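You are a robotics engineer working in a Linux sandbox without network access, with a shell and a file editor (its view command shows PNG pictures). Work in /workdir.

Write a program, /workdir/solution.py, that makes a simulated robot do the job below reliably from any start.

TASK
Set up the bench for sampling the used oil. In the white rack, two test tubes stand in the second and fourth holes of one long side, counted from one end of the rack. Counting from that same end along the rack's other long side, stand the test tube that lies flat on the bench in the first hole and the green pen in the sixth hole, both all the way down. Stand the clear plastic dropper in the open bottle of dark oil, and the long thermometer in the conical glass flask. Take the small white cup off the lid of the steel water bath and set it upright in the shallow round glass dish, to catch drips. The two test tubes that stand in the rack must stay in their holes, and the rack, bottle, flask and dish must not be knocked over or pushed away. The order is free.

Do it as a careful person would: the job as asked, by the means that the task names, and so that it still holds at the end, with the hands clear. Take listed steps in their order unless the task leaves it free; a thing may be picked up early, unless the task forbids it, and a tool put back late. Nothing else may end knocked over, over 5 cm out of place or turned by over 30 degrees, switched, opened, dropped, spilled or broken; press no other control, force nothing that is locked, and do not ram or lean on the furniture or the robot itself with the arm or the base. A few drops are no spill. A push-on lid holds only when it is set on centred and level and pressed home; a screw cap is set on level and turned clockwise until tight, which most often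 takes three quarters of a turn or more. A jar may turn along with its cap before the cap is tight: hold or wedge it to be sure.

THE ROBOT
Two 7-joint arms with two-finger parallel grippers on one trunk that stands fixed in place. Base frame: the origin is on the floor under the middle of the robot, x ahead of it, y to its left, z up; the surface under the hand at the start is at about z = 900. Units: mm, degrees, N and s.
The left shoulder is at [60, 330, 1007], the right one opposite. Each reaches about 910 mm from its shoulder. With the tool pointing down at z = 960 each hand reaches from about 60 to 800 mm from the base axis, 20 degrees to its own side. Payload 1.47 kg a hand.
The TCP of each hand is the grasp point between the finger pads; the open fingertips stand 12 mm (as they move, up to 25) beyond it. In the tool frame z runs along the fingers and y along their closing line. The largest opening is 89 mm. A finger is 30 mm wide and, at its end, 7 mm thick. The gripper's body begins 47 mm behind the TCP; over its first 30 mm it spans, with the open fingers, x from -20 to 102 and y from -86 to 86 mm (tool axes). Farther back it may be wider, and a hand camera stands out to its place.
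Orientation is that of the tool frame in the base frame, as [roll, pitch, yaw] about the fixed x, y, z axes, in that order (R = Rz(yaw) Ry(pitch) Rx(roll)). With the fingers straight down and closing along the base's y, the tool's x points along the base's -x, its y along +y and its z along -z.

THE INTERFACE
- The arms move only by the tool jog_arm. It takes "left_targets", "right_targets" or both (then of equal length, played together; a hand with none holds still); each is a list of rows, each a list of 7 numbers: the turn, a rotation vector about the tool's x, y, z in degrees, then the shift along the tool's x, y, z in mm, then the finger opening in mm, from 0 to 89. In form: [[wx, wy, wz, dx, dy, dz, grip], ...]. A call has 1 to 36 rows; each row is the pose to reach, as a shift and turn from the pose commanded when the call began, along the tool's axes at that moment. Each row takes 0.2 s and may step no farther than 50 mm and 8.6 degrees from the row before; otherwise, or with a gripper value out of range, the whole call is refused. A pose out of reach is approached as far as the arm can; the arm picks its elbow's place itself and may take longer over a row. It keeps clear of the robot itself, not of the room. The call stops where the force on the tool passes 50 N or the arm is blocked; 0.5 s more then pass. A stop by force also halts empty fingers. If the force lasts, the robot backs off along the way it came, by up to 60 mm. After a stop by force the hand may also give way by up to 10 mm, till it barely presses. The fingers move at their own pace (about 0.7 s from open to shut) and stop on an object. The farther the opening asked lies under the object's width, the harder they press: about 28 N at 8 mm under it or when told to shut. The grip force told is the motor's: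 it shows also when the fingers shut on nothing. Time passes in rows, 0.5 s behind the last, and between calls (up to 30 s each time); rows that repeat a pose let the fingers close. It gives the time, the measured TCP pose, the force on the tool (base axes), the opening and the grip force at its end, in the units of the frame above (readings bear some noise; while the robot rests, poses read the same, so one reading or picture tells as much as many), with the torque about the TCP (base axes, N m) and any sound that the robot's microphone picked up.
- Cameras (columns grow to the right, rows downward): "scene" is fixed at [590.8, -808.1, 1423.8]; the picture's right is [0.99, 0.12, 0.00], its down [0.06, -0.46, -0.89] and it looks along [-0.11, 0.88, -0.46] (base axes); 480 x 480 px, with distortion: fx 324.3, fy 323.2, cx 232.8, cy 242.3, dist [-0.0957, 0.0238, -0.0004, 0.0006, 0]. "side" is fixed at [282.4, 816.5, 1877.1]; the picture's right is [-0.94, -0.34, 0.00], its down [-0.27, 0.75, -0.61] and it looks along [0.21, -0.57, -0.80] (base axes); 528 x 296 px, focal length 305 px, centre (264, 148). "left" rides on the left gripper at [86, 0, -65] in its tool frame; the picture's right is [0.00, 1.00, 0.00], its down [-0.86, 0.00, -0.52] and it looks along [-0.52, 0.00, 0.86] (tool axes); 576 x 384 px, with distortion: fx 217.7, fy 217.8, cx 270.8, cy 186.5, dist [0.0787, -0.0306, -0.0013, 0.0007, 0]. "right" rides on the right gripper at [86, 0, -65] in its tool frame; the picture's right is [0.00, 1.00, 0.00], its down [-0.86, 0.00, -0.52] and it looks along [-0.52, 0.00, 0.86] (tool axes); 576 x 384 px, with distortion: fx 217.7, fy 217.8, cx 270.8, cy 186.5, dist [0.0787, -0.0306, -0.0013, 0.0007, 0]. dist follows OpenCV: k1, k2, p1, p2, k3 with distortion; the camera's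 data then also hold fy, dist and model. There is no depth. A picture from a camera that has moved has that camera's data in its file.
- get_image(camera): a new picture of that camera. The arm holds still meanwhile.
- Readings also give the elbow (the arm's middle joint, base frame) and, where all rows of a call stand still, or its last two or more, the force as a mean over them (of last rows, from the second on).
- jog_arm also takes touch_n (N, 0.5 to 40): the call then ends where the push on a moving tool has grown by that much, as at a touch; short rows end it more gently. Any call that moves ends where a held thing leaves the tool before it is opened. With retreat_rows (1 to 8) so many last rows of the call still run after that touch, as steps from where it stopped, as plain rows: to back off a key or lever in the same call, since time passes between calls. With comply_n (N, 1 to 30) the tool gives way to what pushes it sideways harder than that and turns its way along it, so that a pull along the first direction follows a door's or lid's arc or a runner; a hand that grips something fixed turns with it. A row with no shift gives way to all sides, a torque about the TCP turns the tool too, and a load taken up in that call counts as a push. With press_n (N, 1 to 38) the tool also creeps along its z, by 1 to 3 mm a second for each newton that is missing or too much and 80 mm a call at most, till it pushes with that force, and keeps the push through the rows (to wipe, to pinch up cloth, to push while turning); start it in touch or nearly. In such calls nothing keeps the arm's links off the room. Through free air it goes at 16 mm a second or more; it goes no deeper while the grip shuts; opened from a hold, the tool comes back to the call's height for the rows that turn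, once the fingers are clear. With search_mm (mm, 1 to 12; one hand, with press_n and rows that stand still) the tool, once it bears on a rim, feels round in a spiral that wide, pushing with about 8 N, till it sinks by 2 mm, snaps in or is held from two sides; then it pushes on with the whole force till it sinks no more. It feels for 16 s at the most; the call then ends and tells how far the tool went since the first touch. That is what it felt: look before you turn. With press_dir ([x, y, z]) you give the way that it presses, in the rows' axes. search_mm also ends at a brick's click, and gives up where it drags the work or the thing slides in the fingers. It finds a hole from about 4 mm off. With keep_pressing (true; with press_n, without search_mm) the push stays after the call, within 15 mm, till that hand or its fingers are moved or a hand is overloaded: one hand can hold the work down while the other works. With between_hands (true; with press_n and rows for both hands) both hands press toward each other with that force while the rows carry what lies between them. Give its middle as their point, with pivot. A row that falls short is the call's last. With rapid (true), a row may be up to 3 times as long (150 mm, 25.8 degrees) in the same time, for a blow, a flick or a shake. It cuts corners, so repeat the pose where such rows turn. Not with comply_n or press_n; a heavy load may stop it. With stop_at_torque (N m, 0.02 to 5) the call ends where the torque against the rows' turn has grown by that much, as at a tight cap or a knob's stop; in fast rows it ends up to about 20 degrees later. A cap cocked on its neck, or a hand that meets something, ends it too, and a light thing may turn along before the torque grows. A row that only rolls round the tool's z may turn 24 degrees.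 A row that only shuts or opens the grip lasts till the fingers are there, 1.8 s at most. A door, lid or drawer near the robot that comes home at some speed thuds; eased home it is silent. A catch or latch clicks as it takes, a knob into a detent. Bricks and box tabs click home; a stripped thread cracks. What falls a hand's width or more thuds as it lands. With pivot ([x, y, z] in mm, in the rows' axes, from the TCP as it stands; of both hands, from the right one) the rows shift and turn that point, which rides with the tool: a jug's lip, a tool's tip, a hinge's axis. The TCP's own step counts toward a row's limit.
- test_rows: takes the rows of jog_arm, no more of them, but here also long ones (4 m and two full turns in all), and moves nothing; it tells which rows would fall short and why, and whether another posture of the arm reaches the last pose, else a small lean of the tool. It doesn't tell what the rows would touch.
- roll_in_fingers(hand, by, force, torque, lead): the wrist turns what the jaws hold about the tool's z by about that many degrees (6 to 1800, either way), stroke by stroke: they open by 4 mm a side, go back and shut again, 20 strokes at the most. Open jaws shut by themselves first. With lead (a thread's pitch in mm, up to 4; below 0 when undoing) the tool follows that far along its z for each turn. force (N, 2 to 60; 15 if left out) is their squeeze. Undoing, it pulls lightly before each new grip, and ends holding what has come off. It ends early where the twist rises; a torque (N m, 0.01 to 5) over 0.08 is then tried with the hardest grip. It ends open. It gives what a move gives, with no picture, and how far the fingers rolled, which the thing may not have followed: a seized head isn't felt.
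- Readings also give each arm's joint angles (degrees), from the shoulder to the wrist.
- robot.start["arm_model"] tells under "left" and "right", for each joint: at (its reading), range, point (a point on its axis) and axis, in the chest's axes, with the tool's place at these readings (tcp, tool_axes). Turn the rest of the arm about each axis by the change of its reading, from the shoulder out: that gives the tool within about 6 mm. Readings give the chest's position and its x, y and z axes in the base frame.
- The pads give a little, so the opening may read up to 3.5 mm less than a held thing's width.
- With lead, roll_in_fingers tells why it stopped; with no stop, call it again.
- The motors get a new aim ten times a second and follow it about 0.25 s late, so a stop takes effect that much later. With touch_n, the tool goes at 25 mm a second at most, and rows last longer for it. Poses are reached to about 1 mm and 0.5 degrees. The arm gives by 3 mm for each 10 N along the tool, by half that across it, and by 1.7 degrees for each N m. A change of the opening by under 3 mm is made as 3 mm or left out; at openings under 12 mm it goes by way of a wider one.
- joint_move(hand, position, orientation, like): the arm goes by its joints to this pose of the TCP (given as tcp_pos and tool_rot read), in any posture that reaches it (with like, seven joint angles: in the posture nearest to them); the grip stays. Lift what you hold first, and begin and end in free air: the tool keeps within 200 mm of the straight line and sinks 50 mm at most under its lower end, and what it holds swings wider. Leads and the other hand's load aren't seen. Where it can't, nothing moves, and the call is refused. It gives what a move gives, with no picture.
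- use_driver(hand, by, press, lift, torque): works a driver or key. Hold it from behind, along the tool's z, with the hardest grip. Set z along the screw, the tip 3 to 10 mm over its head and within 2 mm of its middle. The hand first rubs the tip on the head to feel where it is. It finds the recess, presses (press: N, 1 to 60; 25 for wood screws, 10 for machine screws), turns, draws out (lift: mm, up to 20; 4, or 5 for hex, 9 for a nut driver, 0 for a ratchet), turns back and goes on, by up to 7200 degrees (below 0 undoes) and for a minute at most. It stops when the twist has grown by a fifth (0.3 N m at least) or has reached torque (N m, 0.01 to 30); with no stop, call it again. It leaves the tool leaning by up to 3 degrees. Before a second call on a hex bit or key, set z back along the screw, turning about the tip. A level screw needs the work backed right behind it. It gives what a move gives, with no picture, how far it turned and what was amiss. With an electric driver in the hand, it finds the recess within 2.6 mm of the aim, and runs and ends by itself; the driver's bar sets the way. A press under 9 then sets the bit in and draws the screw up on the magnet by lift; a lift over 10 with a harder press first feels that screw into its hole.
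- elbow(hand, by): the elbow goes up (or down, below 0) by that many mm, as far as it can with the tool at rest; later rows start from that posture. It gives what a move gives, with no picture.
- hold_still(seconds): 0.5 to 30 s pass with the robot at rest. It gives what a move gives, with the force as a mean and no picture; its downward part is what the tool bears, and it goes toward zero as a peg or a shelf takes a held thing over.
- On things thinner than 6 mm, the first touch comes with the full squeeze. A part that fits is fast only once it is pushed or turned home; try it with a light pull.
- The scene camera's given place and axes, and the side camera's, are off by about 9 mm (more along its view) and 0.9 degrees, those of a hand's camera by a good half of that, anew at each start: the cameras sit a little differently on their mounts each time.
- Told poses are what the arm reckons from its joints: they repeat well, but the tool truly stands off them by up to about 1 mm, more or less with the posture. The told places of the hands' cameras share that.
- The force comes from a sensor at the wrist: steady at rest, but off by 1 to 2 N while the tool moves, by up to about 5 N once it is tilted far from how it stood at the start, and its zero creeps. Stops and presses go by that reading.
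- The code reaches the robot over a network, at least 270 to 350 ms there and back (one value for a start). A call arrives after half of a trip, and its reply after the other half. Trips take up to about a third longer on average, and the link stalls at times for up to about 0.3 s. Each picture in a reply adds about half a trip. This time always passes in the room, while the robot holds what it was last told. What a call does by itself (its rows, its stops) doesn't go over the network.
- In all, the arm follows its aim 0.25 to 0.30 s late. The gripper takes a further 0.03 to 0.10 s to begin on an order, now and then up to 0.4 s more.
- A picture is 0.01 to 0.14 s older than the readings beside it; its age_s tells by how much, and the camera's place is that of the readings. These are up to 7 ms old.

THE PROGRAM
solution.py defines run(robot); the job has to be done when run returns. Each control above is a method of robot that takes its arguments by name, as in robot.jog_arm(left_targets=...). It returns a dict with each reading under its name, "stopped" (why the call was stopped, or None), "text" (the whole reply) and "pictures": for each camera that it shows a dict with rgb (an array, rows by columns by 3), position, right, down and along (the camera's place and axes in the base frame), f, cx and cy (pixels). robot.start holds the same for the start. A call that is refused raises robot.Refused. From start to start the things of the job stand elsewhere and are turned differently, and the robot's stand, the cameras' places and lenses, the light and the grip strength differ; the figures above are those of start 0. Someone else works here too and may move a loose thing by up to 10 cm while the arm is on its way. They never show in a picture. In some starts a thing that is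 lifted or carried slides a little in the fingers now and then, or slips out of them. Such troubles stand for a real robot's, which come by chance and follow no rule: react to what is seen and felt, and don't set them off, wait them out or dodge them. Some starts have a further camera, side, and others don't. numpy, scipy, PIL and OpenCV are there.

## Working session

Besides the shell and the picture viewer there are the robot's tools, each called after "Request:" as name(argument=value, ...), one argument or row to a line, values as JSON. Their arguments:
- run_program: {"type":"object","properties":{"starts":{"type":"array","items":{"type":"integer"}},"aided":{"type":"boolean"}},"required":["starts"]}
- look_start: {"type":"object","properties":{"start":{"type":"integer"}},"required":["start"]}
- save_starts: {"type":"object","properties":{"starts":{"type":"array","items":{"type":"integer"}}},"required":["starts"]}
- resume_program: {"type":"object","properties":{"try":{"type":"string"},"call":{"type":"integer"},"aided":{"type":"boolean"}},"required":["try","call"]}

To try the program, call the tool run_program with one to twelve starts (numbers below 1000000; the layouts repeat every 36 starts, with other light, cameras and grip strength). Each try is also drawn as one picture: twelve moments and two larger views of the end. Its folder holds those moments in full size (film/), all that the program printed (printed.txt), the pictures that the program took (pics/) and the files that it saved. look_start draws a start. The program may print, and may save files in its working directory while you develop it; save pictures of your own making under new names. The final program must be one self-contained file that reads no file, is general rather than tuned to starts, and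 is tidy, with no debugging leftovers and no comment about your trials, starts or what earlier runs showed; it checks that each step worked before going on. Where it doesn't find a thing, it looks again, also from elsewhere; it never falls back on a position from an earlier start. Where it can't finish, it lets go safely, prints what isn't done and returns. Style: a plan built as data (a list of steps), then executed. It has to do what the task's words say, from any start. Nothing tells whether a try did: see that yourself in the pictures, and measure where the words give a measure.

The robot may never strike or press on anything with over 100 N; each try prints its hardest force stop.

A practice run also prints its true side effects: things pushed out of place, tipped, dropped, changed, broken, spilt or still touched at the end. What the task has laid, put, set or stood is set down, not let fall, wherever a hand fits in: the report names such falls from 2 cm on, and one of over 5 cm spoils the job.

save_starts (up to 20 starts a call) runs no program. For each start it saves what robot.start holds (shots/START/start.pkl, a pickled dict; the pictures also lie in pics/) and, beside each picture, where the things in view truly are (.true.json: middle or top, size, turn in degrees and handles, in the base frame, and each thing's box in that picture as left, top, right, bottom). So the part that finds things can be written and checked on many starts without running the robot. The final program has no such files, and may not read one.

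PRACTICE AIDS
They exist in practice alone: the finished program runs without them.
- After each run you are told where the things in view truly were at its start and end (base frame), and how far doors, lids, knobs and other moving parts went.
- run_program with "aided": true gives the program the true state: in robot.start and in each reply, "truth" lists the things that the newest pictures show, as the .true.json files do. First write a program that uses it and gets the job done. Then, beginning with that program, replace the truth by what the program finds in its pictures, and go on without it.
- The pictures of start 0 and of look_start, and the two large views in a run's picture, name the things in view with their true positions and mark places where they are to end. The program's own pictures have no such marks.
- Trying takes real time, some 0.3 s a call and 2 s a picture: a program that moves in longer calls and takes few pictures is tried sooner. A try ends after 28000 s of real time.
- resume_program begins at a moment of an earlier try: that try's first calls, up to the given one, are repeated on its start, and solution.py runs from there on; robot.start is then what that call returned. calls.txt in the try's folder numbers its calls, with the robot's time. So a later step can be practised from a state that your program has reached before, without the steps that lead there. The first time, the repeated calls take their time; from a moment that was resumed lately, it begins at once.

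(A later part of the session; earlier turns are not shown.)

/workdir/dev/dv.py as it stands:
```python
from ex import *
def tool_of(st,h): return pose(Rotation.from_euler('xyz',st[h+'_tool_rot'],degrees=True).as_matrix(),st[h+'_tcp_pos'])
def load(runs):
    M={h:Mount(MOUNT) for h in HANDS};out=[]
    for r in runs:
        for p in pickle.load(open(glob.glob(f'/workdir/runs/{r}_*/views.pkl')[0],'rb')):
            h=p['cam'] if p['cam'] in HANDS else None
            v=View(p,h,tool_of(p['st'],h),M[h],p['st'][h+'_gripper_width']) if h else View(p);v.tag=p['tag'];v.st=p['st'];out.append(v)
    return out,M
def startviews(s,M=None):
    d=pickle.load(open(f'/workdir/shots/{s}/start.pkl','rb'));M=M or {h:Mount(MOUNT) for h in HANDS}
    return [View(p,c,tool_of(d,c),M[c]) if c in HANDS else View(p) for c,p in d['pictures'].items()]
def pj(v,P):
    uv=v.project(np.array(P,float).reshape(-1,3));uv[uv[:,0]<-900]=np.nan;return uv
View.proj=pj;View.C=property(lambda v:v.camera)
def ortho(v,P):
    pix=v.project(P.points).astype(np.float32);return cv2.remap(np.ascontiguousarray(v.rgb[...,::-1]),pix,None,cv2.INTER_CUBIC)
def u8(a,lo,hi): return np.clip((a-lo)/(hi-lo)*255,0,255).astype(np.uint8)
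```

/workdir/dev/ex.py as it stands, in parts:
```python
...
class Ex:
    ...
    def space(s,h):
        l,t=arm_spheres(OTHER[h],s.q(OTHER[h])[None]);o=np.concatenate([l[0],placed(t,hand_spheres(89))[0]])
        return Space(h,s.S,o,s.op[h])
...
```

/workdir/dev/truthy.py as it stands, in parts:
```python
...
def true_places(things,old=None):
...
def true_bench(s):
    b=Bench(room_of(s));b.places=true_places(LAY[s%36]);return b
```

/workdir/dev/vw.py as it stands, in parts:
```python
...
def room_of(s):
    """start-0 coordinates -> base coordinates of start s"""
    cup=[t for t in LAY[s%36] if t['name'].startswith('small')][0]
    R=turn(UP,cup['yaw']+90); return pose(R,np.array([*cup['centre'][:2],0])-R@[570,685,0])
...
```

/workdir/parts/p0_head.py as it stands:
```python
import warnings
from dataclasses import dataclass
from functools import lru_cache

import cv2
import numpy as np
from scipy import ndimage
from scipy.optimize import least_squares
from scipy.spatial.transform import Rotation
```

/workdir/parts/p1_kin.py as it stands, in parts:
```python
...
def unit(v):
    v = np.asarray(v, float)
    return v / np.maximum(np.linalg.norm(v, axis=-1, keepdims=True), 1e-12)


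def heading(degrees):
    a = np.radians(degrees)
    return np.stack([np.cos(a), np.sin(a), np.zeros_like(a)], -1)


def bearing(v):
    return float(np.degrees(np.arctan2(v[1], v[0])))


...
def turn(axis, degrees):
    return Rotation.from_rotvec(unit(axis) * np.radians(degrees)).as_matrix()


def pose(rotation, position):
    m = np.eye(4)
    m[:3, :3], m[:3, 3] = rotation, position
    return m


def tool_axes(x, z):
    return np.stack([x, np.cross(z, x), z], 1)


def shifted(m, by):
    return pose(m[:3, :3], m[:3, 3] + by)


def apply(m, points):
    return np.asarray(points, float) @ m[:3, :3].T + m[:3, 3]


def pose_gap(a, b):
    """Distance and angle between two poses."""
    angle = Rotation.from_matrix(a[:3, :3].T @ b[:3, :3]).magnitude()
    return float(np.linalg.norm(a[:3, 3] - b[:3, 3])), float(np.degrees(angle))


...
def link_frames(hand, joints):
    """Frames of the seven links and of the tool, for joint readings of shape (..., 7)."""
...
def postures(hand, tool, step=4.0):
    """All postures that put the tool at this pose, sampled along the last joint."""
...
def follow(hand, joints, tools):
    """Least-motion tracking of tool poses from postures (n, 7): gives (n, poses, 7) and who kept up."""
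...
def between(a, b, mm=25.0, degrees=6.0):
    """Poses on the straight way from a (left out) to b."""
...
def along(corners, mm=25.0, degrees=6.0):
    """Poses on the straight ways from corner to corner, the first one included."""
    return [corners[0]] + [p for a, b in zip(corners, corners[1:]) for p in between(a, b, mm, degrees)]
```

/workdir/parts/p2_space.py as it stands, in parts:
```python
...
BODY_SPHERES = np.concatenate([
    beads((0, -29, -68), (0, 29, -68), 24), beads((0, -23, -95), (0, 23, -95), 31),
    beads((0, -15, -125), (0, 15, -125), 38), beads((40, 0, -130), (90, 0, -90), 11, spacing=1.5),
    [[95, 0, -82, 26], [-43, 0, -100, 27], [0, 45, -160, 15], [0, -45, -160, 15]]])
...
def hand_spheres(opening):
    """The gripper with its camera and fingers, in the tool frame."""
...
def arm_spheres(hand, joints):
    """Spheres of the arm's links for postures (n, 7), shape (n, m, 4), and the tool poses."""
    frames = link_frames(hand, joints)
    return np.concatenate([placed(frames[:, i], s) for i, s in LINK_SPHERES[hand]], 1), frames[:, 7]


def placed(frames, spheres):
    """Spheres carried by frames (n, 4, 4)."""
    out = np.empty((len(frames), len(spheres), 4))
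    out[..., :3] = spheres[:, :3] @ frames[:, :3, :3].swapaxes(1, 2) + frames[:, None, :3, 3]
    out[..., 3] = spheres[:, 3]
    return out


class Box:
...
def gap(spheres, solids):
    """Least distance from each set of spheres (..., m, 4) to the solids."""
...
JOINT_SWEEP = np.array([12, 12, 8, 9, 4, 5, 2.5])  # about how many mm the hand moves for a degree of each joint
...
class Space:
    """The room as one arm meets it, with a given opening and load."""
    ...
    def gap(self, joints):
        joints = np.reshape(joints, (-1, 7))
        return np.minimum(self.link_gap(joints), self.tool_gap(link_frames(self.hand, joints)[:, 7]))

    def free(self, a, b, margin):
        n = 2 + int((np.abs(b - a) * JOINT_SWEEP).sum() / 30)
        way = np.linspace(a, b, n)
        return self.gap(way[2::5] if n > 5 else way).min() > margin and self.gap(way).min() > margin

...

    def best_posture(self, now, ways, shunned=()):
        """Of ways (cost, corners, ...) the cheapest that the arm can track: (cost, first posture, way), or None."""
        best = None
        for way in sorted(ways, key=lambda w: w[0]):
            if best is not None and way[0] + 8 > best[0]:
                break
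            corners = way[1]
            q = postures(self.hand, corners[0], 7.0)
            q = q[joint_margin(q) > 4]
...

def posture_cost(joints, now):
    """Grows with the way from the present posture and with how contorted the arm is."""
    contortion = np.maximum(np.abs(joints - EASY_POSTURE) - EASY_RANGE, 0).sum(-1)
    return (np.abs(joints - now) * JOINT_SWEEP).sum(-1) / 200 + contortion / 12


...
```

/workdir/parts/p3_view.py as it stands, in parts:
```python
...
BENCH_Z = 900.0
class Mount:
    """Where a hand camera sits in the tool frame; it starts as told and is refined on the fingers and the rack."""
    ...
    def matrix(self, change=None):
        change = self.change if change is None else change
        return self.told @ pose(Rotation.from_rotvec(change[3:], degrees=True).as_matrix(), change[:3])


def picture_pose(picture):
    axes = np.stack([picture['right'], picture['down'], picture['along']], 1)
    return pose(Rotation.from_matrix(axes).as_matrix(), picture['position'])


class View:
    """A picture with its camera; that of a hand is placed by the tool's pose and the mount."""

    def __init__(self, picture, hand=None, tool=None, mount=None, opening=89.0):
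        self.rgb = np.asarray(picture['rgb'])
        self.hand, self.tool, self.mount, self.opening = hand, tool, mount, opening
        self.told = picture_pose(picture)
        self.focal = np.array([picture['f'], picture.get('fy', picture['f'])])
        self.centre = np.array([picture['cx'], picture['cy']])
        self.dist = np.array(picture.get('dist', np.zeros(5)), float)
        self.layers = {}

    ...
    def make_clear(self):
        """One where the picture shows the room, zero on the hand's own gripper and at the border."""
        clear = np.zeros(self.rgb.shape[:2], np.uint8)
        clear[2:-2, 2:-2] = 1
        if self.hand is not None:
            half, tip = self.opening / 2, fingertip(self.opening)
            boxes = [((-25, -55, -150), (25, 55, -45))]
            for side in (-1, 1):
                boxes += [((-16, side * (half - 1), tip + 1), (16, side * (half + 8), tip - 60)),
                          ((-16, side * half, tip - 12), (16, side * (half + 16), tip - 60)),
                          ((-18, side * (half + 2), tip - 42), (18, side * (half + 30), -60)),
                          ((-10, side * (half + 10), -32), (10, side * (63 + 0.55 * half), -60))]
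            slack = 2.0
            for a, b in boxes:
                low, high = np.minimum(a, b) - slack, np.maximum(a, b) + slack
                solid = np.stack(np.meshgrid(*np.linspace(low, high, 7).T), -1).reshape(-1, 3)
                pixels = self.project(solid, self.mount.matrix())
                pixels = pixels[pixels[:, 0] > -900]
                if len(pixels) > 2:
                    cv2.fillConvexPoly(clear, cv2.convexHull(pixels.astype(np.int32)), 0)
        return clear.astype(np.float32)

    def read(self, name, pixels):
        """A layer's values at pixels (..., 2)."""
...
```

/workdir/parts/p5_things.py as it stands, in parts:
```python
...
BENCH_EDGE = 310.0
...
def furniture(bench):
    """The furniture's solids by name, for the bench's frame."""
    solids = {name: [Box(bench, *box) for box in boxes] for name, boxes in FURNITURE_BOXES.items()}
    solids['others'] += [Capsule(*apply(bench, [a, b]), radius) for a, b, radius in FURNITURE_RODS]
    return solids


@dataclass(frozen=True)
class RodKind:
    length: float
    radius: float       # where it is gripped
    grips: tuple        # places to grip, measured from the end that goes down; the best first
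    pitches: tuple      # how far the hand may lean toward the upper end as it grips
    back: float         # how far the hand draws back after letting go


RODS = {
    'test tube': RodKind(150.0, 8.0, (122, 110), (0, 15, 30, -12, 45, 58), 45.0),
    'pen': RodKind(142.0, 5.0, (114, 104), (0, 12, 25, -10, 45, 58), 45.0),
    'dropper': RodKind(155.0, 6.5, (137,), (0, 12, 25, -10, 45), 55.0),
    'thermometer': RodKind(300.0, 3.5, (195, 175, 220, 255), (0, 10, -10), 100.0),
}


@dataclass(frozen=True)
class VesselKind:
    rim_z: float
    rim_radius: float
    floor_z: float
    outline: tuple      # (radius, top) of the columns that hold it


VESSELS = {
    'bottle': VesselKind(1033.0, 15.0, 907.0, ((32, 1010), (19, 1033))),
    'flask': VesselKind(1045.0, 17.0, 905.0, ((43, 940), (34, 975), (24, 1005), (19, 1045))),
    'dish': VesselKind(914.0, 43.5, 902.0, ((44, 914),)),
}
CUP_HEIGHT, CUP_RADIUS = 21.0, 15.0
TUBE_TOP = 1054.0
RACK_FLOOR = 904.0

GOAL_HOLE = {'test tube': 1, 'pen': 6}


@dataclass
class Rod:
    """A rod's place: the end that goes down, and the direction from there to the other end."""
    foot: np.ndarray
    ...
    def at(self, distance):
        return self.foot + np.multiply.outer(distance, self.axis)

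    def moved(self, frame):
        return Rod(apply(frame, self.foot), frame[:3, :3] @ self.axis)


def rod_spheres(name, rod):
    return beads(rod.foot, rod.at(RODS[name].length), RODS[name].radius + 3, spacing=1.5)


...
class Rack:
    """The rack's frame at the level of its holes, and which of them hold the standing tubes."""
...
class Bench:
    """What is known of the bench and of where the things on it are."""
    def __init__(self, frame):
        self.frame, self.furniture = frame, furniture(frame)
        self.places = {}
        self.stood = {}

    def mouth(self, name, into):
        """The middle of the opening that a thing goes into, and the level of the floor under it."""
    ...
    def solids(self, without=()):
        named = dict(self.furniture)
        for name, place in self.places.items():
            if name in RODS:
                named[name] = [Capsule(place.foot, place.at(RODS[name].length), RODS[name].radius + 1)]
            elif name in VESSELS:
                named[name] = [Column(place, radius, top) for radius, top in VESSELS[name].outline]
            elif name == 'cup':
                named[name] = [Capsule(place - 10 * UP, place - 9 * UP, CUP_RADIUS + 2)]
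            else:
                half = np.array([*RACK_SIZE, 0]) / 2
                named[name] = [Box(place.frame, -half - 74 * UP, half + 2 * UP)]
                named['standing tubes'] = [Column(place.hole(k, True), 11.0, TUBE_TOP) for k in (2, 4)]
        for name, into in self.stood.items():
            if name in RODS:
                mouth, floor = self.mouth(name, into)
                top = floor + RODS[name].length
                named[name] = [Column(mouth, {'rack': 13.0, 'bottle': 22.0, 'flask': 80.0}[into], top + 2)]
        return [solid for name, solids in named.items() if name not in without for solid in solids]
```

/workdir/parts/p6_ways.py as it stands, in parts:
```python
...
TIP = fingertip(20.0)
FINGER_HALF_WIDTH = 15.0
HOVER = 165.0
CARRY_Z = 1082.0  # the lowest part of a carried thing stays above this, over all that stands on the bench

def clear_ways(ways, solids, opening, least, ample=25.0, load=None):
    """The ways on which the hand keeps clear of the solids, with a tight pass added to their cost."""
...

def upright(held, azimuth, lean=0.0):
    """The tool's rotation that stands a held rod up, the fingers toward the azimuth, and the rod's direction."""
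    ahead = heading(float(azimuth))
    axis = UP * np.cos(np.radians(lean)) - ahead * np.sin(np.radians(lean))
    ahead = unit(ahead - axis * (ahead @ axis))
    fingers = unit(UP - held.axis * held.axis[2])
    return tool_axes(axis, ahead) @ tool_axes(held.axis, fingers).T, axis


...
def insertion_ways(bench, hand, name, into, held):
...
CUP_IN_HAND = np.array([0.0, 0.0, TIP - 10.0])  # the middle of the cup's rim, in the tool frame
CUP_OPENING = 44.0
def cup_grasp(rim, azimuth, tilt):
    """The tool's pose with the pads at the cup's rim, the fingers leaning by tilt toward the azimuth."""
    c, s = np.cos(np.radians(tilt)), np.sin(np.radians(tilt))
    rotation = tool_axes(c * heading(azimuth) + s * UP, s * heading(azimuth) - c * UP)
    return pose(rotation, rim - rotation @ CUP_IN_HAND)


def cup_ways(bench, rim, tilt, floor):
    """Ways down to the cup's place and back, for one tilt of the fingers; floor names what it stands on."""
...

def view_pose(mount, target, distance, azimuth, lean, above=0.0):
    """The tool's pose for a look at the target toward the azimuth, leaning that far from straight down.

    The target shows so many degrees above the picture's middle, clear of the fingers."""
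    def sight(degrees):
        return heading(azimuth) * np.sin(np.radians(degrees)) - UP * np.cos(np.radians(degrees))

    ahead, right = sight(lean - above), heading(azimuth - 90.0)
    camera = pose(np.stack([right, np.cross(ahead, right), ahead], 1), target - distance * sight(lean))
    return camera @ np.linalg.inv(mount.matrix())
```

```bash
cd /workdir/parts; python - <<'EOF'
s=open('p2_space.py').read()
a=s.index('    def free(self');b=s.index('    def best_posture')
s=s[:a]+'''    def route(self, start, goal, rng, margin=32.0):
        """Postures to pass on the way to the goal (grown from both ends, then shortened), or None."""
        ends = np.array([start, goal])
        end_room = self.gap(ends) - 4

        def free(a, b):
            way = np.linspace(a, b, 2 + int(sweep(b - a) / 30))
            for part in (way[2::6], way):
                needed = np.minimum((end_room + 0.06 * sweep(part[:, None] - ends)).min(1), margin)
                if len(part) and (self.gap(part) < needed).any():
                    return False
            return True

        def grow(tree, aim, longest):
            nodes, parents = tree
            near = int(np.argmin(sweep(np.array(nodes) - aim)))
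            step = aim - nodes[near]
            new = nodes[near] + step * min(1.0, longest / max(sweep(step), 1e-6))
            if not free(nodes[near], new):
                return None
            nodes.append(new)
            parents.append(near)
            return new

        def branch(tree):
            nodes, parents = tree
            chain, i = [], len(nodes) - 1
            while i >= 0:
                chain.append(nodes[i])
                i = parents[i]
            return chain

        def shorten(way):
            for _ in range(3):
                way = [p for a, b in zip(way, way[1:]) for p in (a, (a + b) / 2)] + [way[-1]]
                short, i = [way[0]], 0
                while i < len(way) - 1:
                    i = next((j for j in range(len(way) - 1, i + 1, -1) if free(way[i], way[j])), i + 1)
                    short.append(way[i])
                way = short
            return way

        if free(start, goal):
            return [goal]
        trees = [([start], [-1]), ([goal], [-1])]
        for k in range(1200):
            slack = 35 + k / 8
            aim = rng.uniform(np.maximum(ends.min(0) - slack, JOINT_LOW + 6), np.minimum(ends.max(0) + slack, JOINT_HIGH - 6))
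            new = grow(trees[k % 2], aim, rng.uniform(200, 700))
            if new is not None and grow(trees[1 - k % 2], new, 1e9) is not None:
                return shorten(branch(trees[0])[::-1] + branch(trees[1])[1:])[1:]
        return None

'''+s[b:]
s=s.replace('''def posture_cost(joints, now):''','''def sweep(change):
    """Roughly how far the hand moves for a change of the joints."""
    return (np.abs(change) * JOINT_SWEEP).sum(-1)


def posture_cost(joints, now):''').replace("(np.abs(joints - now) * JOINT_SWEEP).sum(-1) / 200","sweep(joints - now) / 200")
open('p2_space.py','w').write(s)

s=open('p6_ways.py').read()
a=s.index('@dataclass(frozen=True)\nclass Grasp');b=s.index('def upright(')
s=s[:a]+'''@dataclass(frozen=True)
class Grasp:
    """How a lying rod is taken: where, leaning how far toward its upper end and to its side, and the camera's side."""
    grip: float
    pitch: float = 0.0
    camera_at_foot: bool = False
    roll: float = 0.0

    def opening(self, name):
        return 2 * RODS[name].radius + (12.0 if self.roll else 20.0)

    def tool(self, rod, opening):
        """The pose at which the fingers, at this opening, stand astride the rod just clear of the bench."""
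        flat = unit(rod.axis * [1, 1, 0])
        c, s = np.cos(np.radians(self.pitch)), np.sin(np.radians(self.pitch))
        z, x = -c * UP - s * flat, c * flat - s * UP
        rotation = turn(flat, self.roll) @ tool_axes(-x if self.camera_at_foot else x, z)
        down = turn(flat, self.roll) @ -UP
        tips = rod.at(self.grip)
        lowest = tips[2] - abs(rotation[2, 0]) * FINGER_HALF_WIDTH - abs(rotation[2, 1]) * (opening / 2 + 6)
        return pose(rotation, tips + down * (BENCH_Z + TIP_ROOM - lowest) / down[2] - TIP * rotation[:, 2])

    def held(self, name, rod):
        return rod.moved(np.linalg.inv(self.tool(rod, 2 * RODS[name].radius + 4)))


def lying(name, middle, direction):
    kind, axis = RODS[name], heading(float(direction))
    return Rod(np.r_[middle[:2], BENCH_Z + kind.height] - axis * kind.length / 2, axis)


def standing_grasps(name):
    """Grasps from which a rod can be stood up, with their costs, the cheapest first."""
    kind = RODS[name]
    grasps = [(2.0 * k + abs(pitch) / 4 + (pitch < 0) * 3, Grasp(grip, pitch, pitch > 35))
              for k, grip in enumerate(kind.grips) for pitch in kind.pitches]
    if name == 'thermometer':
        grasps += [(6.0 + k, Grasp(grip, 0, True)) for k, grip in enumerate(kind.grips[2:])]
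    return sorted(grasps, key=lambda g: g[0])


def shifting_grasps(name):
    """Grasps that serve to lay a rod down elsewhere."""
    kind = RODS[name]
    parts = (0.85, 0.72, 0.5, 0.35) if name == 'dropper' else (0.5, 0.3, 0.7, 0.16, 0.84)
    pitches = (0, 10, -10) if name == 'thermometer' else (0, 20, -20, 42, -42)
    rolls = {'test tube': (0, 10, -10), 'pen': (0, 6, -6), 'dropper': (0, 7, -7), 'thermometer': (0,)}[name]
    grasps = [(3.0 * k ** 0.5 + abs(pitch) / 4 + abs(roll), Grasp(part * kind.length, pitch, side, roll))
              for k, part in enumerate(parts) for pitch in pitches for roll in rolls for side in (False, True)]
    return sorted(grasps, key=lambda g: g[0])


def release_opening(name):
    return 2 * RODS[name].radius + (30.0 if name == 'thermometer' else 13.0)


def grasp_ways(bench, hand, name, rod, grasp):
    """Ways down to a lying rod."""
    opening = grasp.opening(name)
    tool = grasp.tool(rod, opening)
    solids = bench.solids((name, 'bench'))
    if (gap(placed(tool[None], BODY_SPHERES), bench.furniture['bench']) < 8
            or gap(placed(tool[None], hand_spheres(opening)), solids) < 3):
        return []
    inward = unit((SHOULDER[hand] - tool[:3, 3]) * [1, 1, 0])
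    low = shifted(tool, 30 * UP)
    ways = [(cost, [shifted(tool, rise * UP + pull * inward), low, tool], grasp)
            for cost, rise, pull in ((0, HOVER, 0), (2, HOVER, 45), (3, HOVER - 45, 0), (5, HOVER - 45, 60), (8, HOVER, 110))]
    return clear_ways(ways, solids, opening, 3.0, 15.0)


'''+s[b:]
s=s.replace('FINGER_HALF_WIDTH = 15.0\n','FINGER_HALF_WIDTH = 15.0\nTIP_ROOM = 0.8\n')
a=s.index('def view_pose(')
s=s[:a]+'''def view_pose(mount, target, distance, azimuth, lean, aside=0.0):
    """The tool's pose for a look at the target toward the azimuth, leaning that far from straight down.

    The target shows a little above the picture's middle, and so many degrees to the side of it."""
    sight = heading(float(azimuth)) * np.sin(np.radians(lean)) - UP * np.cos(np.radians(lean))
    right = heading(azimuth - 90.0)
    axes = np.stack([right, np.cross(sight, right), sight], 1) @ turn([1, 0, 0], -6.0) @ turn([0, 1, 0], aside)
    return pose(axes, target - distance * sight) @ np.linalg.inv(mount.matrix())


def view_ways(bench, mount, hand, target, distance, opening=89.0, load=None, unlike=(), without=()):
    """Poses for a look at the target, as steep and as near as may be, and not from where the eyes in unlike were."""
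    solids = bench.solids()
    screens = bench.solids(without)
    straight = bearing(target - SHOULDER[hand])
    ways = []
    for farther, lean, off, aside in product((0, 50, 120), (0, 15, 30, 45, 58), range(-150, 181, 30),
                                             (0,) if load is None else (-22, 22)):
        tool = view_pose(mount, target, distance + farther, straight + off, lean, aside)
        eye = apply(tool, mount.matrix()[:3, 3])
        cost = farther / 9 + (lean / 12) ** 2 + abs(off) / 45
        cost += sum(max(0.0, 28 - 0.2 * np.linalg.norm(eye - other)) for other in unlike)
        ways.append((cost, [tool], eye))
    spheres = hand_spheres(opening) if load is None else np.concatenate([hand_spheres(opening), load])
    room = gap(placed(np.array([way[1][0] for way in ways]), spheres), solids)
    lines = np.linspace(target, [way[2] for way in ways], 14)[2:].swapaxes(0, 1)
    hidden = gap(np.concatenate([lines, np.full(lines.shape[:2] + (1,), 8.0)], 2), screens) < 0
    return [(cost + 0.4 * max(45 - r, 0), *rest) for (cost, *rest), r, h in zip(ways, room, hidden) if r > 22 and not h]
'''
open('p6_ways.py','w').write(s)
s=open('p5_things.py').read()
s=s.replace("    radius: float       # where it is gripped\n","    radius: float       # where it is gripped\n    height: float       # of its axis, as it lies\n")
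s=s.replace("150.0, 8.0,","150.0, 8.0, 8.2,").replace("142.0, 5.0,","142.0, 5.0, 5.0,").replace("155.0, 6.5,","155.0, 6.5, 6.0,").replace("300.0, 3.5,","300.0, 3.5, 4.5,")
s=s.replace('''        self.stood = {}
''','''        self.stood = {}
        self.unseen = [Box(frame, (BENCH_EDGE - 30, -480, 880), (1000, 600, TUBE_TOP))]
''').replace("named = dict(self.furniture)","named = dict(self.furniture, unseen=self.unseen)")
open('p5_things.py','w').write(s)
s=open('p0_head.py').read().replace('from functools import lru_cache\n','from functools import lru_cache\nfrom itertools import product\n');open('p0_head.py','w').write(s)
s=open('../dev/truthy.py').read().replace("b.places=true_places(LAY[s%36]);","b.places=true_places(LAY[s%36]);b.unseen=[];");open('../dev/truthy.py','w').write(s)
EOF
cat > p7_arms.py <<'EOF'
# ---------------------------------------------------------------- the robot

class Setback(Exception):
    """Something did not go as planned; the step may be tried again."""


class Dropped(Setback):
    """What the hand held has left it."""


class Arms:
    """The robot's calls, in terms of poses and postures."""

    def __init__(self, robot):
        self.robot, self.readings = robot, robot.start
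        self.opening = {hand: 89.0 for hand in HANDS}
        self.load = {hand: None for hand in HANDS}
        self.rng = np.random.default_rng(0)
        pictures = robot.start['pictures']
        self.mounts = {hand: Mount(np.linalg.inv(self.tool(hand)) @ picture_pose(pictures[hand])) for hand in HANDS}
        self.start_views = [self.view(camera, picture) for camera, picture in pictures.items()]

    def tool(self, hand):
        rotation = Rotation.from_euler('xyz', self.readings[hand + '_tool_rot'], degrees=True)
        return pose(rotation.as_matrix(), self.readings[hand + '_tcp_pos'])

    def joints(self, hand):
        return np.array(self.readings[hand + '_joint angles'], float)

    def width(self, hand):
        return self.readings[hand + '_gripper_width']

    def force(self, hand):
        return np.array(self.readings[hand + '_wrist_force'], float)

    def spheres(self, hand):
        """The whole arm as it stands."""
        links, tools = arm_spheres(hand, self.joints(hand)[None])
        parts = [hand_spheres(self.opening[hand])] + ([] if self.load[hand] is None else [self.load[hand]])
        return np.concatenate([links[0], placed(tools, np.concatenate(parts))[0]])

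    def view(self, camera, picture):
        if camera not in HANDS:
            return View(picture)
        return View(picture, camera, self.tool(camera), self.mounts[camera], self.width(camera), self.load[camera])

    def look(self, camera):
        return self.view(camera, self.robot.get_image(camera=camera)['pictures'][camera])

    def call(self, control, **arguments):
        """Gives why the call was stopped, or None."""
        self.readings = getattr(self.robot, control)(**arguments)
        return self.readings['stopped']

    def jog(self, hand, tools, openings=None, **options):
        """Plays the poses as rows; gives why it was stopped, or None."""
        openings = [self.opening[hand]] * len(tools) if openings is None else openings
        for first in range(0, len(tools), 36):
            inverse = np.linalg.inv(self.tool(hand))
            rows = [[*Rotation.from_matrix(step[:3, :3]).as_rotvec(degrees=True), *step[:3, 3], opening]
                    for step, opening in zip(inverse @ np.array(tools[first:first + 36]), openings[first:])]
            stopped = self.call('jog_arm', **{hand + '_targets': np.array(rows, float).tolist()}, **options)
            self.opening[hand] = rows[-1][6]
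            if stopped:
                return stopped
        return None

    def glide(self, hand, corners, mm=25.0, opening=None):
        """Straight ways through free air."""
        if opening is not None:
            self.opening[hand] = opening
        self.expect_no_stop(hand, self.jog(hand, along([self.tool(hand), *corners], mm)[1:]))
        if pose_gap(self.tool(hand), corners[-1])[0] > 6:
            raise Setback('the arm fell short')

    def feel(self, hand, goal, force=3.0):
        """Goes slowly toward the goal until something is touched; tells whether it was."""
        stopped = self.jog(hand, between(self.tool(hand), goal, 3.0), touch_n=force)
        if stopped and 'force' not in stopped:
            self.expect_no_stop(hand, stopped)
        return bool(stopped)

    def grip(self, hand, opening):
        self.jog(hand, [self.tool(hand)], [opening])
        return self.width(hand)

    def expect_no_stop(self, hand, stopped):
        if stopped:
            raise (Setback if 'force' in stopped or self.load[hand] is None else Dropped)(stopped)

    def travel(self, hand, space, goal):
        """Goes to a posture by the joints, round all that is known to be in the way."""
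        for _ in range(4):
            if sweep(goal - self.joints(hand)) < 8:
                return
            route = space.route(self.joints(hand), goal, self.rng)
            if route is None:
                break
            if all(self.hop(hand, q) for a, b in zip([self.joints(hand)] + route, route) for q in hops(hand, a, b)):
                return
        raise Setback('no free way for the arm')

    def hop(self, hand, goal):
        """One move by the joints; tells whether the arm came to about that posture."""
        tool = link_frames(hand, goal)[7]
        with warnings.catch_warnings():
            warnings.simplefilter('ignore')
            angles = Rotation.from_matrix(tool[:3, :3]).as_euler('xyz', degrees=True)
        try:
            stopped = self.call('joint_move', hand=hand, position=tool[:3, 3].tolist(), orientation=angles.tolist(),
                                like=goal.tolist())
        except self.robot.Refused:
            way = link_frames(hand, np.linspace(self.joints(hand), goal, 9))[1:, 7]
            stopped = self.jog(hand, along([self.tool(hand), *way], 40.0, 8.0)[1:])
        self.expect_no_stop(hand, stopped)
        elbows = link_frames(hand, np.array([self.joints(hand), goal]))[:, 3, :3, 3]
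        return np.linalg.norm(elbows[0] - elbows[1]) < 30 and np.abs(self.joints(hand) - goal)[3:].max() < 20


def hops(hand, a, b):
    """Postures from a (left out) to b, so near each other that the tool goes about straight between them."""
    path = link_frames(hand, np.linspace(a, b, 9))[:, 7, :3, 3]
    bulge = np.linalg.norm(path - np.linspace(path[0], path[-1], 9), axis=1).max()
    sag = min(path[0, 2], path[-1, 2]) - path[:, 2].min()
    if bulge < 90 and sag < 25 and np.abs(b - a).max() < 130:
        return [b]
    return hops(hand, a, (a + b) / 2) + hops(hand, (a + b) / 2, b)
EOF
python - <<'EOF'
s=open('p3_view.py').read()
s=s.replace("mount=None, opening=89.0):","mount=None, opening=89.0, load=None):").replace("self.hand, self.tool, self.mount, self.opening = hand, tool, mount, opening","self.hand, self.tool, self.mount, self.opening, self.load = hand, tool, mount, opening, load")
s=s.replace("""            slack = 2.0
""","""            if self.load is not None:
                boxes += [(bead[:3] - bead[3], bead[:3] + bead[3]) for bead in self.load]
            slack = 1.0
""")
open('p3_view.py','w').write(s)
EOF
```

```text
(no output)
```

```bash
cd /workdir/parts; python - <<'EOF'
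s=open('p6_ways.py').read()
s=s.replace('''    return clear_ways(ways, solids, opening, 3.0, 15.0)


def upright''','''    load = rod_spheres(name, grasp.held(name, rod))
    ways = [way for way in ways if gap(placed(np.array(along(way[1][:2])), load), solids).min() > 0]
    return clear_ways(ways, solids, opening, 3.0, 15.0)


def upright''')
s=s.replace('''        return rod.moved(np.linalg.inv(self.tool(rod, 2 * RODS[name].radius + 4)))
''','''        """The rod in the tool frame, once gripped."""
        return rod.moved(np.linalg.inv(self.tool(rod, 2 * RODS[name].radius + 4)))
''')
open('p6_ways.py','w').write(s)
EOF
cat > p9_work.py <<'EOF'
# ---------------------------------------------------------------- the work

SURVEY_SPOTS = ((430, -260), (720, -220), (720, 90), (430, 40), (390, 380))
LID_SPOT = (565, 630, LID_Z)


class Worker:
    def __init__(self, robot):
        self.arms = Arms(robot)
        self.bench = None
        self.rest = {}

    # ------------------------------------------------------------ getting about

    def space(self, hand, without=(), opening=None, other_at_rest=False):
        other = OTHER[hand]
        spheres = self.arms.spheres(other, self.rest[other] if other_at_rest else None)
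        return Space(hand, self.bench.solids(without), spheres, opening or self.arms.opening[hand], self.arms.load[hand])

    def rate(self, hand, ways, without=(), now=None):
        """The best of the ways for this arm with the other one at rest: (cost, posture, way), or None."""
        now = self.arms.joints(hand) if now is None else now
        return self.space(hand, without, 40.0, True).best_posture(now, ways) if ways else None

    def go(self, hand, ways, without=(), near=None):
        """Takes the hand to the start of the best way that it can get to, and gives that way."""
        shunned = []
        for _ in range(3):
            space = self.space(hand, without)
            best = space.best_posture(self.arms.joints(hand) if near is None else near, ways, shunned)
            if best is None:
                break
            if self.arms.travel(hand, space, best[1]):
                return best[2]
            shunned.append(best[1])
        raise Setback('no free way for the arm')

    def choose_rests(self):
        """For each arm a folded posture as far from the work as the room allows."""
        for hand in HANDS:
            q = np.array([[swing, lift, 0, 95, 0, 80 - lift, 0] for swing in range(-120, 1, 10) for lift in (-30, -45)], float)
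            room = Space(hand, self.bench.solids(), np.array([[0, 0, -1e3, 1]]), 89.0).gap(q)
            over_bench = apply(np.linalg.inv(self.bench.frame), link_frames(hand, q)[:, 7, :3, 3])[:, 0]
            cost = np.maximum(over_bench - 100, 0) / 10 + np.abs(q[:, 0] + 60) / 10 + np.maximum(60 - room, 0)
            self.rest[hand] = q[cost.argmin()]

    def park(self, hand):
        goal = np.r_[self.rest[hand][:6], np.clip(self.arms.joints(hand)[6], -90, 90)]
        resting = np.linalg.norm(self.arms.tool(hand)[:3, 3] - link_frames(hand, goal)[7, :3, 3]) < 20
        if not resting and not self.arms.travel(hand, self.space(hand), goal):
            raise Setback('no free way for the arm')

    # ------------------------------------------------------------ looking

    def view_ways(self, hand, target, distance, **options):
        return view_ways(self.bench, self.arms.mounts[hand], hand, target, distance, self.arms.opening[hand],
                         self.arms.load[hand], **options)

    def look_at(self, hand, target, distance, near=None, **options):
        self.park(OTHER[hand])
        self.go(hand, self.view_ways(hand, target, distance, **options), near=near)
        return self.arms.look(hand)

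    def best_eye(self, target, distance, **options):
        """The hand that gets the better look at the target."""
        rated = {hand: self.rate(hand, self.view_ways(hand, target, distance, **options)) for hand in HANDS}
        costs = {hand: best[0] for hand, best in rated.items() if best}
        if not costs:
            raise Setback('no place to look from')
        return min(costs, key=costs.get)

    def survey(self):
        self.find_bench()
        self.choose_rests()
        spots = [apply(self.bench.frame, [*spot, BENCH_Z]) for spot in SURVEY_SPOTS]
        eyes = [self.best_eye(spot, 330.0, without=('unseen', 'bench')) for spot in spots]
        views = list(self.arms.start_views)
        for hand in HANDS:
            views += [self.look_at(hand, spot, 330.0, without=('unseen', 'bench'))
                      for spot, eye in zip(spots, eyes) if eye == hand]
        self.find_all(views)
        self.bench.unseen = []

    # ------------------------------------------------------------ rods

    def choose_grasp(self, name, into):
        """The hand and grasp that best serve both to take the rod and to stand it in its place."""
        rod, best = self.bench.places[name], (np.inf, None, None)
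        for cost, grasp in standing_grasps(name):
            for hand in HANDS:
                if cost + 12 > best[0]:
                    break
                taking = self.rate(hand, grasp_ways(self.bench, hand, name, rod, grasp), (name,), EASY_POSTURE)
                if taking and cost + taking[0] + 6 < best[0]:
                    ways = insertion_ways(self.bench, hand, name, into, grasp.held(name, rod))
                    standing = self.rate(hand, ways, (name,), EASY_POSTURE)
                    if standing and cost + taking[0] + standing[0] < best[0]:
                        best = cost + taking[0] + standing[0], hand, grasp
        return best

    def take_rod(self, hand, name, grasp):
        """Takes the lying rod and lifts it; False if it no longer lies where it did."""
        arms, opening = self.arms, grasp.opening(name)
        self.park(OTHER[hand])
        arms.grip(hand, opening)
        planned = self.bench.places[name]
        hover = self.go(hand, grasp_ways(self.bench, hand, name, planned, grasp))[1][0]
        rod = self.locate(name, hand)
        tool = grasp.tool(rod, opening)
        distance, angle = pose_gap(tool, grasp.tool(planned, opening))
        corners = [hover, shifted(tool, 30 * UP), shifted(tool, 7 * UP)]
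        if distance > 12 or angle > 8 or not clear_ways([(0, corners)], self.bench.solids((name, 'bench')), opening, 1.5):
            return False
        arms.glide(hand, corners[1:])
        arms.feel(hand, shifted(tool, -5 * UP))
        landed = arms.tool(hand)
        if landed[2, 3] - tool[2, 3] > 2.5:
            arms.glide(hand, corners[1::-1])
            raise Setback('the fingers came down on something')
        seat = shifted(landed, TIP_ROOM * UP)
        snug = 2 * RODS[name].radius + 4
        seats = [seat]
        if grasp.roll:
            arms.jog(hand, [seat] * 2, [snug] * 2)
            seats = [shifted(seat, grasp.tool(rod, snug)[:3, 3] - tool[:3, 3])]
        arms.jog(hand, seats * 3, [arms.opening[hand]] + [max(2 * RODS[name].radius - 9, 0.0)] * 2)
        if not RODS[name].radius * 2 - 4.5 < arms.width(hand) < RODS[name].radius * 2 + 4:
            arms.grip(hand, opening)
            arms.glide(hand, corners[1::-1])
            raise Setback('the fingers missed the ' + name)
        self.held = grasp.held(name, rod)
        arms.load[hand] = rod_spheres(name, self.held)
        del self.bench.places[name]
        arms.glide(hand, corners[1::-1])
        return True

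    def choose_shift(self, name, into):
        """How to lay a rod down where it can be taken for standing: hand, grasp, and its new place."""
        rod, bench = self.bench.places[name], self.bench
        takings, standings = [], []
        for hand in HANDS:
            found = []
            for cost, grasp in shifting_grasps(name):
                if len(found) < 3 or cost + 4 < min(f[0] for f in found):
                    taking = self.rate(hand, grasp_ways(bench, hand, name, rod, grasp), (name,), EASY_POSTURE)
                    found += [(cost + taking[0], hand, grasp)] if taking else []
            takings += sorted(found, key=lambda f: f[0])[:2]
            for cost, grasp in standing_grasps(name):
                ways = insertion_ways(bench, hand, name, into, grasp.held(name, lying(name, rod.foot, 0)))
                standing = self.rate(hand, ways, (name,), EASY_POSTURE)
                standings += [(cost + standing[0], hand, grasp)] if standing else []
        standings = [s for hand in HANDS for s in sorted((s for s in standings if s[1] == hand), key=lambda s: s[0])[:2]]
        best = (np.inf, None, None, None)
        for cost, spot in free_spots(bench, name)[:150]:
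            for first, second in product(takings, standings):
                total = cost + first[0] + second[0]
                for _, hand, grasp in (second, first):
                    step = total + 4 < best[0] and self.rate(hand, grasp_ways(bench, hand, name, spot, grasp), (name,), EASY_POSTURE)
                    total = total + step[0] if step else np.inf
                if total < best[0]:
                    best = total, first[1], first[2], spot
        return best

    def lay_rod(self, hand, name, grasp, spot):
        arms = self.arms
        _, corners, _ = self.go(hand, grasp_ways(self.bench, hand, name, spot, grasp))
        arms.glide(hand, [corners[1], shifted(corners[2], 7 * UP)])
        arms.feel(hand, shifted(corners[2], -5 * UP), 2.5)
        arms.load[hand] = None
        self.bench.places[name] = spot
        arms.jog(hand, [shifted(arms.tool(hand), (1.0 + abs(grasp.roll) / 8) * UP)] * 3, [grasp.opening(name)] * 3)
        arms.glide(hand, corners[1::-1])

    def insert(self, hand, name, into):
        arms = self.arms
        best = self.rate(hand, insertion_ways(self.bench, hand, name, into, self.held))
        if not best:
            raise Setback('no way into the ' + into)
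        self.relocate(into, hand, self.bench.mouth(name, into)[0], best[1])
        above, down, back, away = self.go(hand, insertion_ways(self.bench, hand, name, into, self.held))[1]
        mouth, floor = self.bench.mouth(name, into)
        axis = unit(above[:3, 3] - down[:3, 3])
        near = shifted(above, (mouth[2] + 10 - CARRY_Z) / axis[2] * axis)
        arms.glide(hand, [near])
        self.hover_check(hand, name, into)
        arms.jog(hand, [near])
        arms.feel(hand, shifted(down, -5 * axis))
        print(name, 'left to go', (arms.tool(hand)[:3, 3] - down[:3, 3]).round(1), arms.force(hand))
        arms.load[hand] = None
        arms.jog(hand, [shifted(arms.tool(hand), 0.5 * axis)] * 3, [release_opening(name)] * 3)
        self.bench.stood[name] = into
        arms.glide(hand, [back, away], 15.0)

    def stand(self, name, into):
        for _ in range(5):
            cost, hand, grasp = self.choose_grasp(name, into)
            print(name, round(cost), hand, grasp) if hand else None
            if cost > 45:
                shift_cost, shifter, first, spot = self.choose_shift(name, into)
                print('shift', shift_cost, shifter, first, spot)
                if shift_cost < cost + 10:
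                    if self.take_rod(shifter, name, first):
                        self.lay_rod(shifter, name, first, spot)
                    continue
            if hand is None:
                raise Setback('no way to take the ' + name)
            if self.take_rod(hand, name, grasp):
                return self.insert(hand, name, into)
        raise Setback('could not get hold of the ' + name)

    # ------------------------------------------------------------ the cup

    def choose_cup_grasp(self):
        best = (np.inf, None, None)
        for tilt, hand in product((0, 15, 30, -15, 45, -30, 58), HANDS):
            taking = self.rate(hand, cup_ways(self.bench, self.bench.places['cup'], tilt, ('bath',)), ('cup',), EASY_POSTURE)
            setting = taking and self.rate(hand, self.dish_ways(tilt), ('cup',), EASY_POSTURE)
            if setting and taking[0] + setting[0] < best[0]:
                best = taking[0] + setting[0], hand, tilt
        return best

    def dish_ways(self, tilt):
        rim = np.r_[self.bench.places['dish'][:2], VESSELS['dish'].floor_z + CUP_HEIGHT]
        return cup_ways(self.bench, rim, tilt, ('bench', 'dish'))

    def set_cup(self, name, into):
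        arms = self.arms
        spot = apply(self.bench.frame, LID_SPOT)
        eye = self.best_eye(spot, 260.0, without=('bath',))
        self.find_near('cup', [self.look_at(eye, spot, 260.0, without=('bath',))])
        _, hand, tilt = self.choose_cup_grasp()
        print('cup', hand, tilt)
        if hand is None:
            raise Setback('no way to take the cup')
        self.park(OTHER[hand])
        arms.grip(hand, CUP_OPENING)
        _, corners, (azimuth, _) = self.go(hand, cup_ways(self.bench, self.bench.places['cup'], tilt, ('bath',)))
        rim = self.locate('cup', hand)
        grasp = cup_grasp(rim, azimuth, tilt)
        corners = [corners[0], shifted(grasp, 45 * UP), grasp]
        arms.glide(hand, [corners[1], shifted(grasp, 25 * UP)])
        arms.feel(hand, grasp)
        print('cup width', arms.grip(hand, 2 * CUP_RADIUS - 6))
        arms.load[hand] = np.array([[*CUP_IN_HAND, 24.0]])
        del self.bench.places['cup']
        arms.glide(hand, corners[1::-1])
        best = self.rate(hand, self.dish_ways(tilt))
        self.relocate('dish', hand, self.bench.places['dish'], best[1])
        _, corners, _ = self.go(hand, self.dish_ways(tilt))
        arms.glide(hand, [corners[1], shifted(corners[2], 14 * UP)])
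        arms.feel(hand, shifted(corners[2], -5 * UP), 2.5)
        print('cup left to go', (arms.tool(hand)[:3, 3] - corners[2][:3, 3]).round(1), arms.force(hand))
        arms.load[hand] = None
        arms.jog(hand, [shifted(arms.tool(hand), 0.5 * UP)] * 3, [CUP_OPENING] * 3)
        self.bench.stood['cup'] = 'dish'
        arms.glide(hand, corners[1::-1])
EOF
python - <<'EOF'
s=open('p7_arms.py').read()
s=s.replace('''    def spheres(self, hand):
        """The whole arm as it stands."""
        links, tools = arm_spheres(hand, self.joints(hand)[None])''','''    def spheres(self, hand, joints=None):
        """The whole arm, as it stands or in another posture."""
        links, tools = arm_spheres(hand, (self.joints(hand) if joints is None else joints)[None])''')
s=s.replace('''is known to be in the way."""''','''is known to be in the way; tells whether it got there."""''').replace('''< 8:
                return
''','''< 8:
                return True
''').replace('''in hops(hand, a, b)):
                return
        raise Setback('no free way for the arm')''','''in hops(hand, a, b)):
                return True
        return False''')
open('p7_arms.py','w').write(s)
s=open('p6_ways.py').read()
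s=s.replace('''def upright(''','''def free_spots(bench, name):
    """Places to lay a rod down, well on the bench and clear of all else, with their costs, the cheapest first."""
    kind, solids = RODS[name], bench.solids((name, 'bench'))
    now, yaw = bench.places.get(name), bearing(bench.frame[:3, 0])
    spots = [lying(name, apply(bench.frame, [x, y, 0]), yaw + direction)
             for x, y, direction in product(range(360, 661, 50), range(-420, 421, 60), range(0, 360, 30))]
    lines = np.array([spot.at(np.linspace(0, kind.length, 9)) for spot in spots])
    room = gap(np.concatenate([lines, np.full(lines.shape[:2] + (1,), kind.radius)], 2), solids)
    inland = apply(np.linalg.inv(bench.frame), lines)[..., 0].min(1) - BENCH_EDGE
    cost = 0.1 * np.maximum(70 - room, 0) + 0.15 * np.maximum(90 - inland, 0)
    if now is not None:
        cost += np.linalg.norm(lines[:, 4] - now.at(kind.length / 2), axis=1) / 70
    return [(cost[i], spots[i]) for i in np.argsort(cost) if room[i] > 22 and inland[i] > 35]


def upright(''')
open('p6_ways.py','w').write(s)
EOF
cd ../dev; cat > aid.py <<'EOF'
from truthy import *
import traceback
class Tap:
    """records calls and pictures"""
    def __init__(s,robot):
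        s.robot=robot;s.start=robot.start;s.Refused=robot.Refused;s.calls=[];s.truth=robot.start.get('truth');s.n=0
    def __getattr__(s,n):
        def f(**k):
            t=time.time()
            try: r=getattr(s.robot,n)(**k)
            except s.robot.Refused as e: s.calls.append((n,k,{'refused':str(e)},None,0));print('  refused',n,str(e)[:80]);raise
            s.truth=r.get('truth',s.truth);s.n+=1
            s.calls.append((n,k,{a:b for a,b in r.items() if a not in('pictures','truth')},r.get('truth'),time.time()-t))
            if r.get('stopped') and 'as was asked' not in r['stopped']: print('  stop',s.n,r['stopped'][:200])
            return r
        return f
def start_no(): return int(os.getcwd().split('start')[-1])
def log_views(w,tap):
    w.log=[]
    old=w.arms.view
    def view(camera,picture):
        v=old(camera,picture);w.log.append(dict(picture=picture,hand=v.hand,tool=v.tool,opening=v.opening,load=v.load,truth=tap.truth,call=tap.n,joints={h:w.arms.joints(h) for h in HANDS},tag=' '.join(f.name for f in traceback.extract_stack()[-6:-2])));return v
    w.arms.view=view
    for c,p in tap.start['pictures'].items(): view(c,p)
class Aided(Worker):
    def find_bench(s):
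        s.bench=Bench(room_of(start_no()));s.known=true_places(LAY[start_no()%36])
    def update(s,names):
        T=s.arms.robot.truth;P=true_places(T)
        r=[t for t in T if t['name']=='test tube rack'];old=s.known['rack']
        if r:
            yaw=bearing(old.frame[:3,0]);yaw+=(r[0]['yaw']-yaw+90)%180-90;P['rack']=Rack(pose(turn(UP,yaw),[*r[0]['centre'][:2],HOLE_LEVEL]),old.side)
        else: P.pop('rack',None)
        for n in names:
            if n in P: s.known[n]=P[n]
            else: print('  not in truth',n)
            s.bench.places[n]=s.known[n]
    def find_all(s,views):
        s.bench.places.update({n:p for n,p in s.known.items() if n!='cup'});s.bench.unseen=[]
        for h in HANDS:
            eyes=[]
            try:
                for k in range(2): eyes.append(s.look_at(h,s.bench.places['rack'].frame[:3,3],230.,unlike=eyes,without=('rack','standing tubes')).eye)
            except Setback as e: print('  rack look',h,e)
    def find_near(s,name,views): s.update([name])
    def locate(s,name,hand):
        s.arms.look(hand);s.update([name]);return s.bench.places[name]
    def relocate(s,name,hand,target,near):
        s.look_at(hand,target,210.,near,without=(name,'standing tubes','bench'));s.update([name])
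    def hover_check(s,hand,name,into):
        s.arms.look(hand)
        if name=='test tube': s.arms.look('scene')
def run(robot):
    tap=Tap(robot);w=Aided(tap);log_views(w,tap);t0=time.time()
    try:
        w.survey()
        for f,n,i in((w.stand,'test tube','rack'),(w.stand,'pen','rack'),(w.stand,'dropper','bottle'),(w.set_cup,'cup','dish'),(w.stand,'thermometer','flask')):
            try: f(n,i)
            except Setback as e:
                print('SETBACK',n,type(e).__name__,str(e)[:200])
                for h in HANDS:
                    if w.arms.load[h] is not None:
                        w.arms.load[h]=None;w.arms.look(h);w.arms.look('scene')
                        if w.arms.width(h)>2: return
            print(' t',w.arms.readings['time'],round(time.time()-t0))
        for n in('rack','bottle','flask','dish'):
            p=w.bench.places[n];p=p.frame[:3,3] if n=='rack' else p;o=dict(without=(n,'standing tubes','bench',*RODS))
            try: w.look_at(w.best_eye(p,260.,**o),p,260.,**o)
            except Setback as e: print('final look',n,e)
    finally:
        pickle.dump(w.log,open('views.pkl','wb'));pickle.dump(tap.calls,open('calls.pkl','wb'));print('real',round(time.time()-t0),'in calls',round(sum(c[4] for c in tap.calls)))
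EOF
cat > dry.py <<'EOF'
# kinematic stand-in for the robot, to check the planning
from aid import *
import aid
class Dry:
    class Refused(Exception): pass
    def __init__(s,n):
        s.start=pickle.load(open(f'/workdir/shots/{n}/start.pkl','rb'));s.start['truth']=LAY[n];s.q={h:np.array(s.start[h+'_joint angles']) for h in HANDS};s.w={h:89 for h in HANDS};s.t=0;s.last={}
    def rd(s,st=None):
        r={'time':round(s.t),'stopped':st}
        for h in HANDS:
            T=link_frames(h,s.q[h])[7]
            with warnings.catch_warnings():
                warnings.simplefilter('ignore');e=Rotation.from_matrix(T[:3,:3]).as_euler('xyz',degrees=True)
            r.update({h+'_tcp_pos':T[:3,3],h+'_tool_rot':e,h+'_joint angles':s.q[h],h+'_gripper_width':s.w[h],h+'_wrist_force':[0,0,0]})
        return r
    def get_image(s,camera): return {'pictures':{camera:s.start['pictures'][camera]}}
    def joint_move(s,hand,position,orientation,like): s.t+=1.3+np.abs(s.q[hand]-like).max()/45;s.q[hand]=np.array(like);return s.rd()
    def jog_arm(s,touch_n=None,**k):
        (key,rows),=k.items();h=key.split('_')[0];T=link_frames(h,s.q[h])[7];rows=np.array(rows)
        if touch_n and len(rows)>2: rows=rows[:-1]
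        tr,ok=follow(h,[s.q[h]],[T@pose(Rotation.from_rotvec(r[:3],degrees=True).as_matrix(),r[3:6]) for r in rows]);s.q[h]=tr[0,-1];s.t+=.8+.2*len(rows)
        if not ok[0]: print('  follow not ok',s.q[h].round())
        s.w[h]=rows[-1,6] if rows[-1,6]>12 else {7:15,1:9.5,4:12,0:6}.get(round(rows[-1,6]),0);return s.rd()
def upd(s,names):
    for n in names: s.bench.places.setdefault(n,s.known[n])
Aided.update=upd
if __name__=='__main__':
  os.makedirs('/tmp/dry',exist_ok=True);os.chdir('/tmp/dry')
  for n in eval(sys.argv[1]):
    if n==11: continue
    aid.start_no=lambda:n;print('==',n,flush=True);run(Dry(n))
EOF
OMP_NUM_THREADS=1 python dry.py "[0,1]"
```

```text
== 0
shift 35.869329414023134 left Grasp(grip=75.0, pitch=-20, camera_at_foot=True, roll=0) Rod(foot=array([547.5 ,  55.05, 908.2 ]), axis=array([-0.5 ,  0.87,  0.  ]))
test tube 21 right Grasp(grip=110, pitch=0, camera_at_foot=False, roll=0.0)
test tube left to go [ 0.   0.  -2.1] [0. 0. 0.]
 t 132 96
pen 17 left Grasp(grip=114, pitch=25, camera_at_foot=False, roll=0.0)
pen left to go [-0.  -0.  -2.1] [0. 0. 0.]
 t 178 99
dropper 21 right Grasp(grip=137, pitch=0, camera_at_foot=False, roll=0.0)
dropper left to go [ 0.  0. -2.] [0. 0. 0.]
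 t 224 101
cup left 45
cup width 24.0
cup left to go [-0.  -0.  -2.3] [0. 0. 0.]
 t 258 104
thermometer 18 right Grasp(grip=195, pitch=10, camera_at_foot=False, roll=0.0)
thermometer left to go [ 0.  0. -2.] [0. 0. 0.]
 t 299 106
real 107 in calls 0
== 1
test tube 21 right Grasp(grip=122, pitch=15, camera_at_foot=False, roll=0.0)
test tube left to go [-0.  -0.  -2.1] [0. 0. 0.]
 t 97 4
pen 27 right Grasp(grip=114, pitch=25, camera_at_foot=False, roll=0.0)
pen left to go [ 0.  -0.  -2.1] [0. 0. 0.]
 t 133 8
dropper 26 right Grasp(grip=137, pitch=25, camera_at_foot=False, roll=0.0)
dropper left to go [-0.   0.  -2.1] [0. 0. 0.]
 t 170 11
cup left -30
cup width 24.0
cup left to go [-0.   0.  -2.3] [0. 0. 0.]
 t 212 13
thermometer 10 left Grasp(grip=195, pitch=0, camera_at_foot=False, roll=0.0)
thermometer left to go [ 0. -0. -2.] [0. 0. 0.]
 t 253 14
real 16 in calls 0
```

```bash
cd /workdir; cat > solution.py <<'EOF'
import sys
sys.path.insert(0,'/workdir/dev')
from aid import run
EOF
```

```text
(no output)
```

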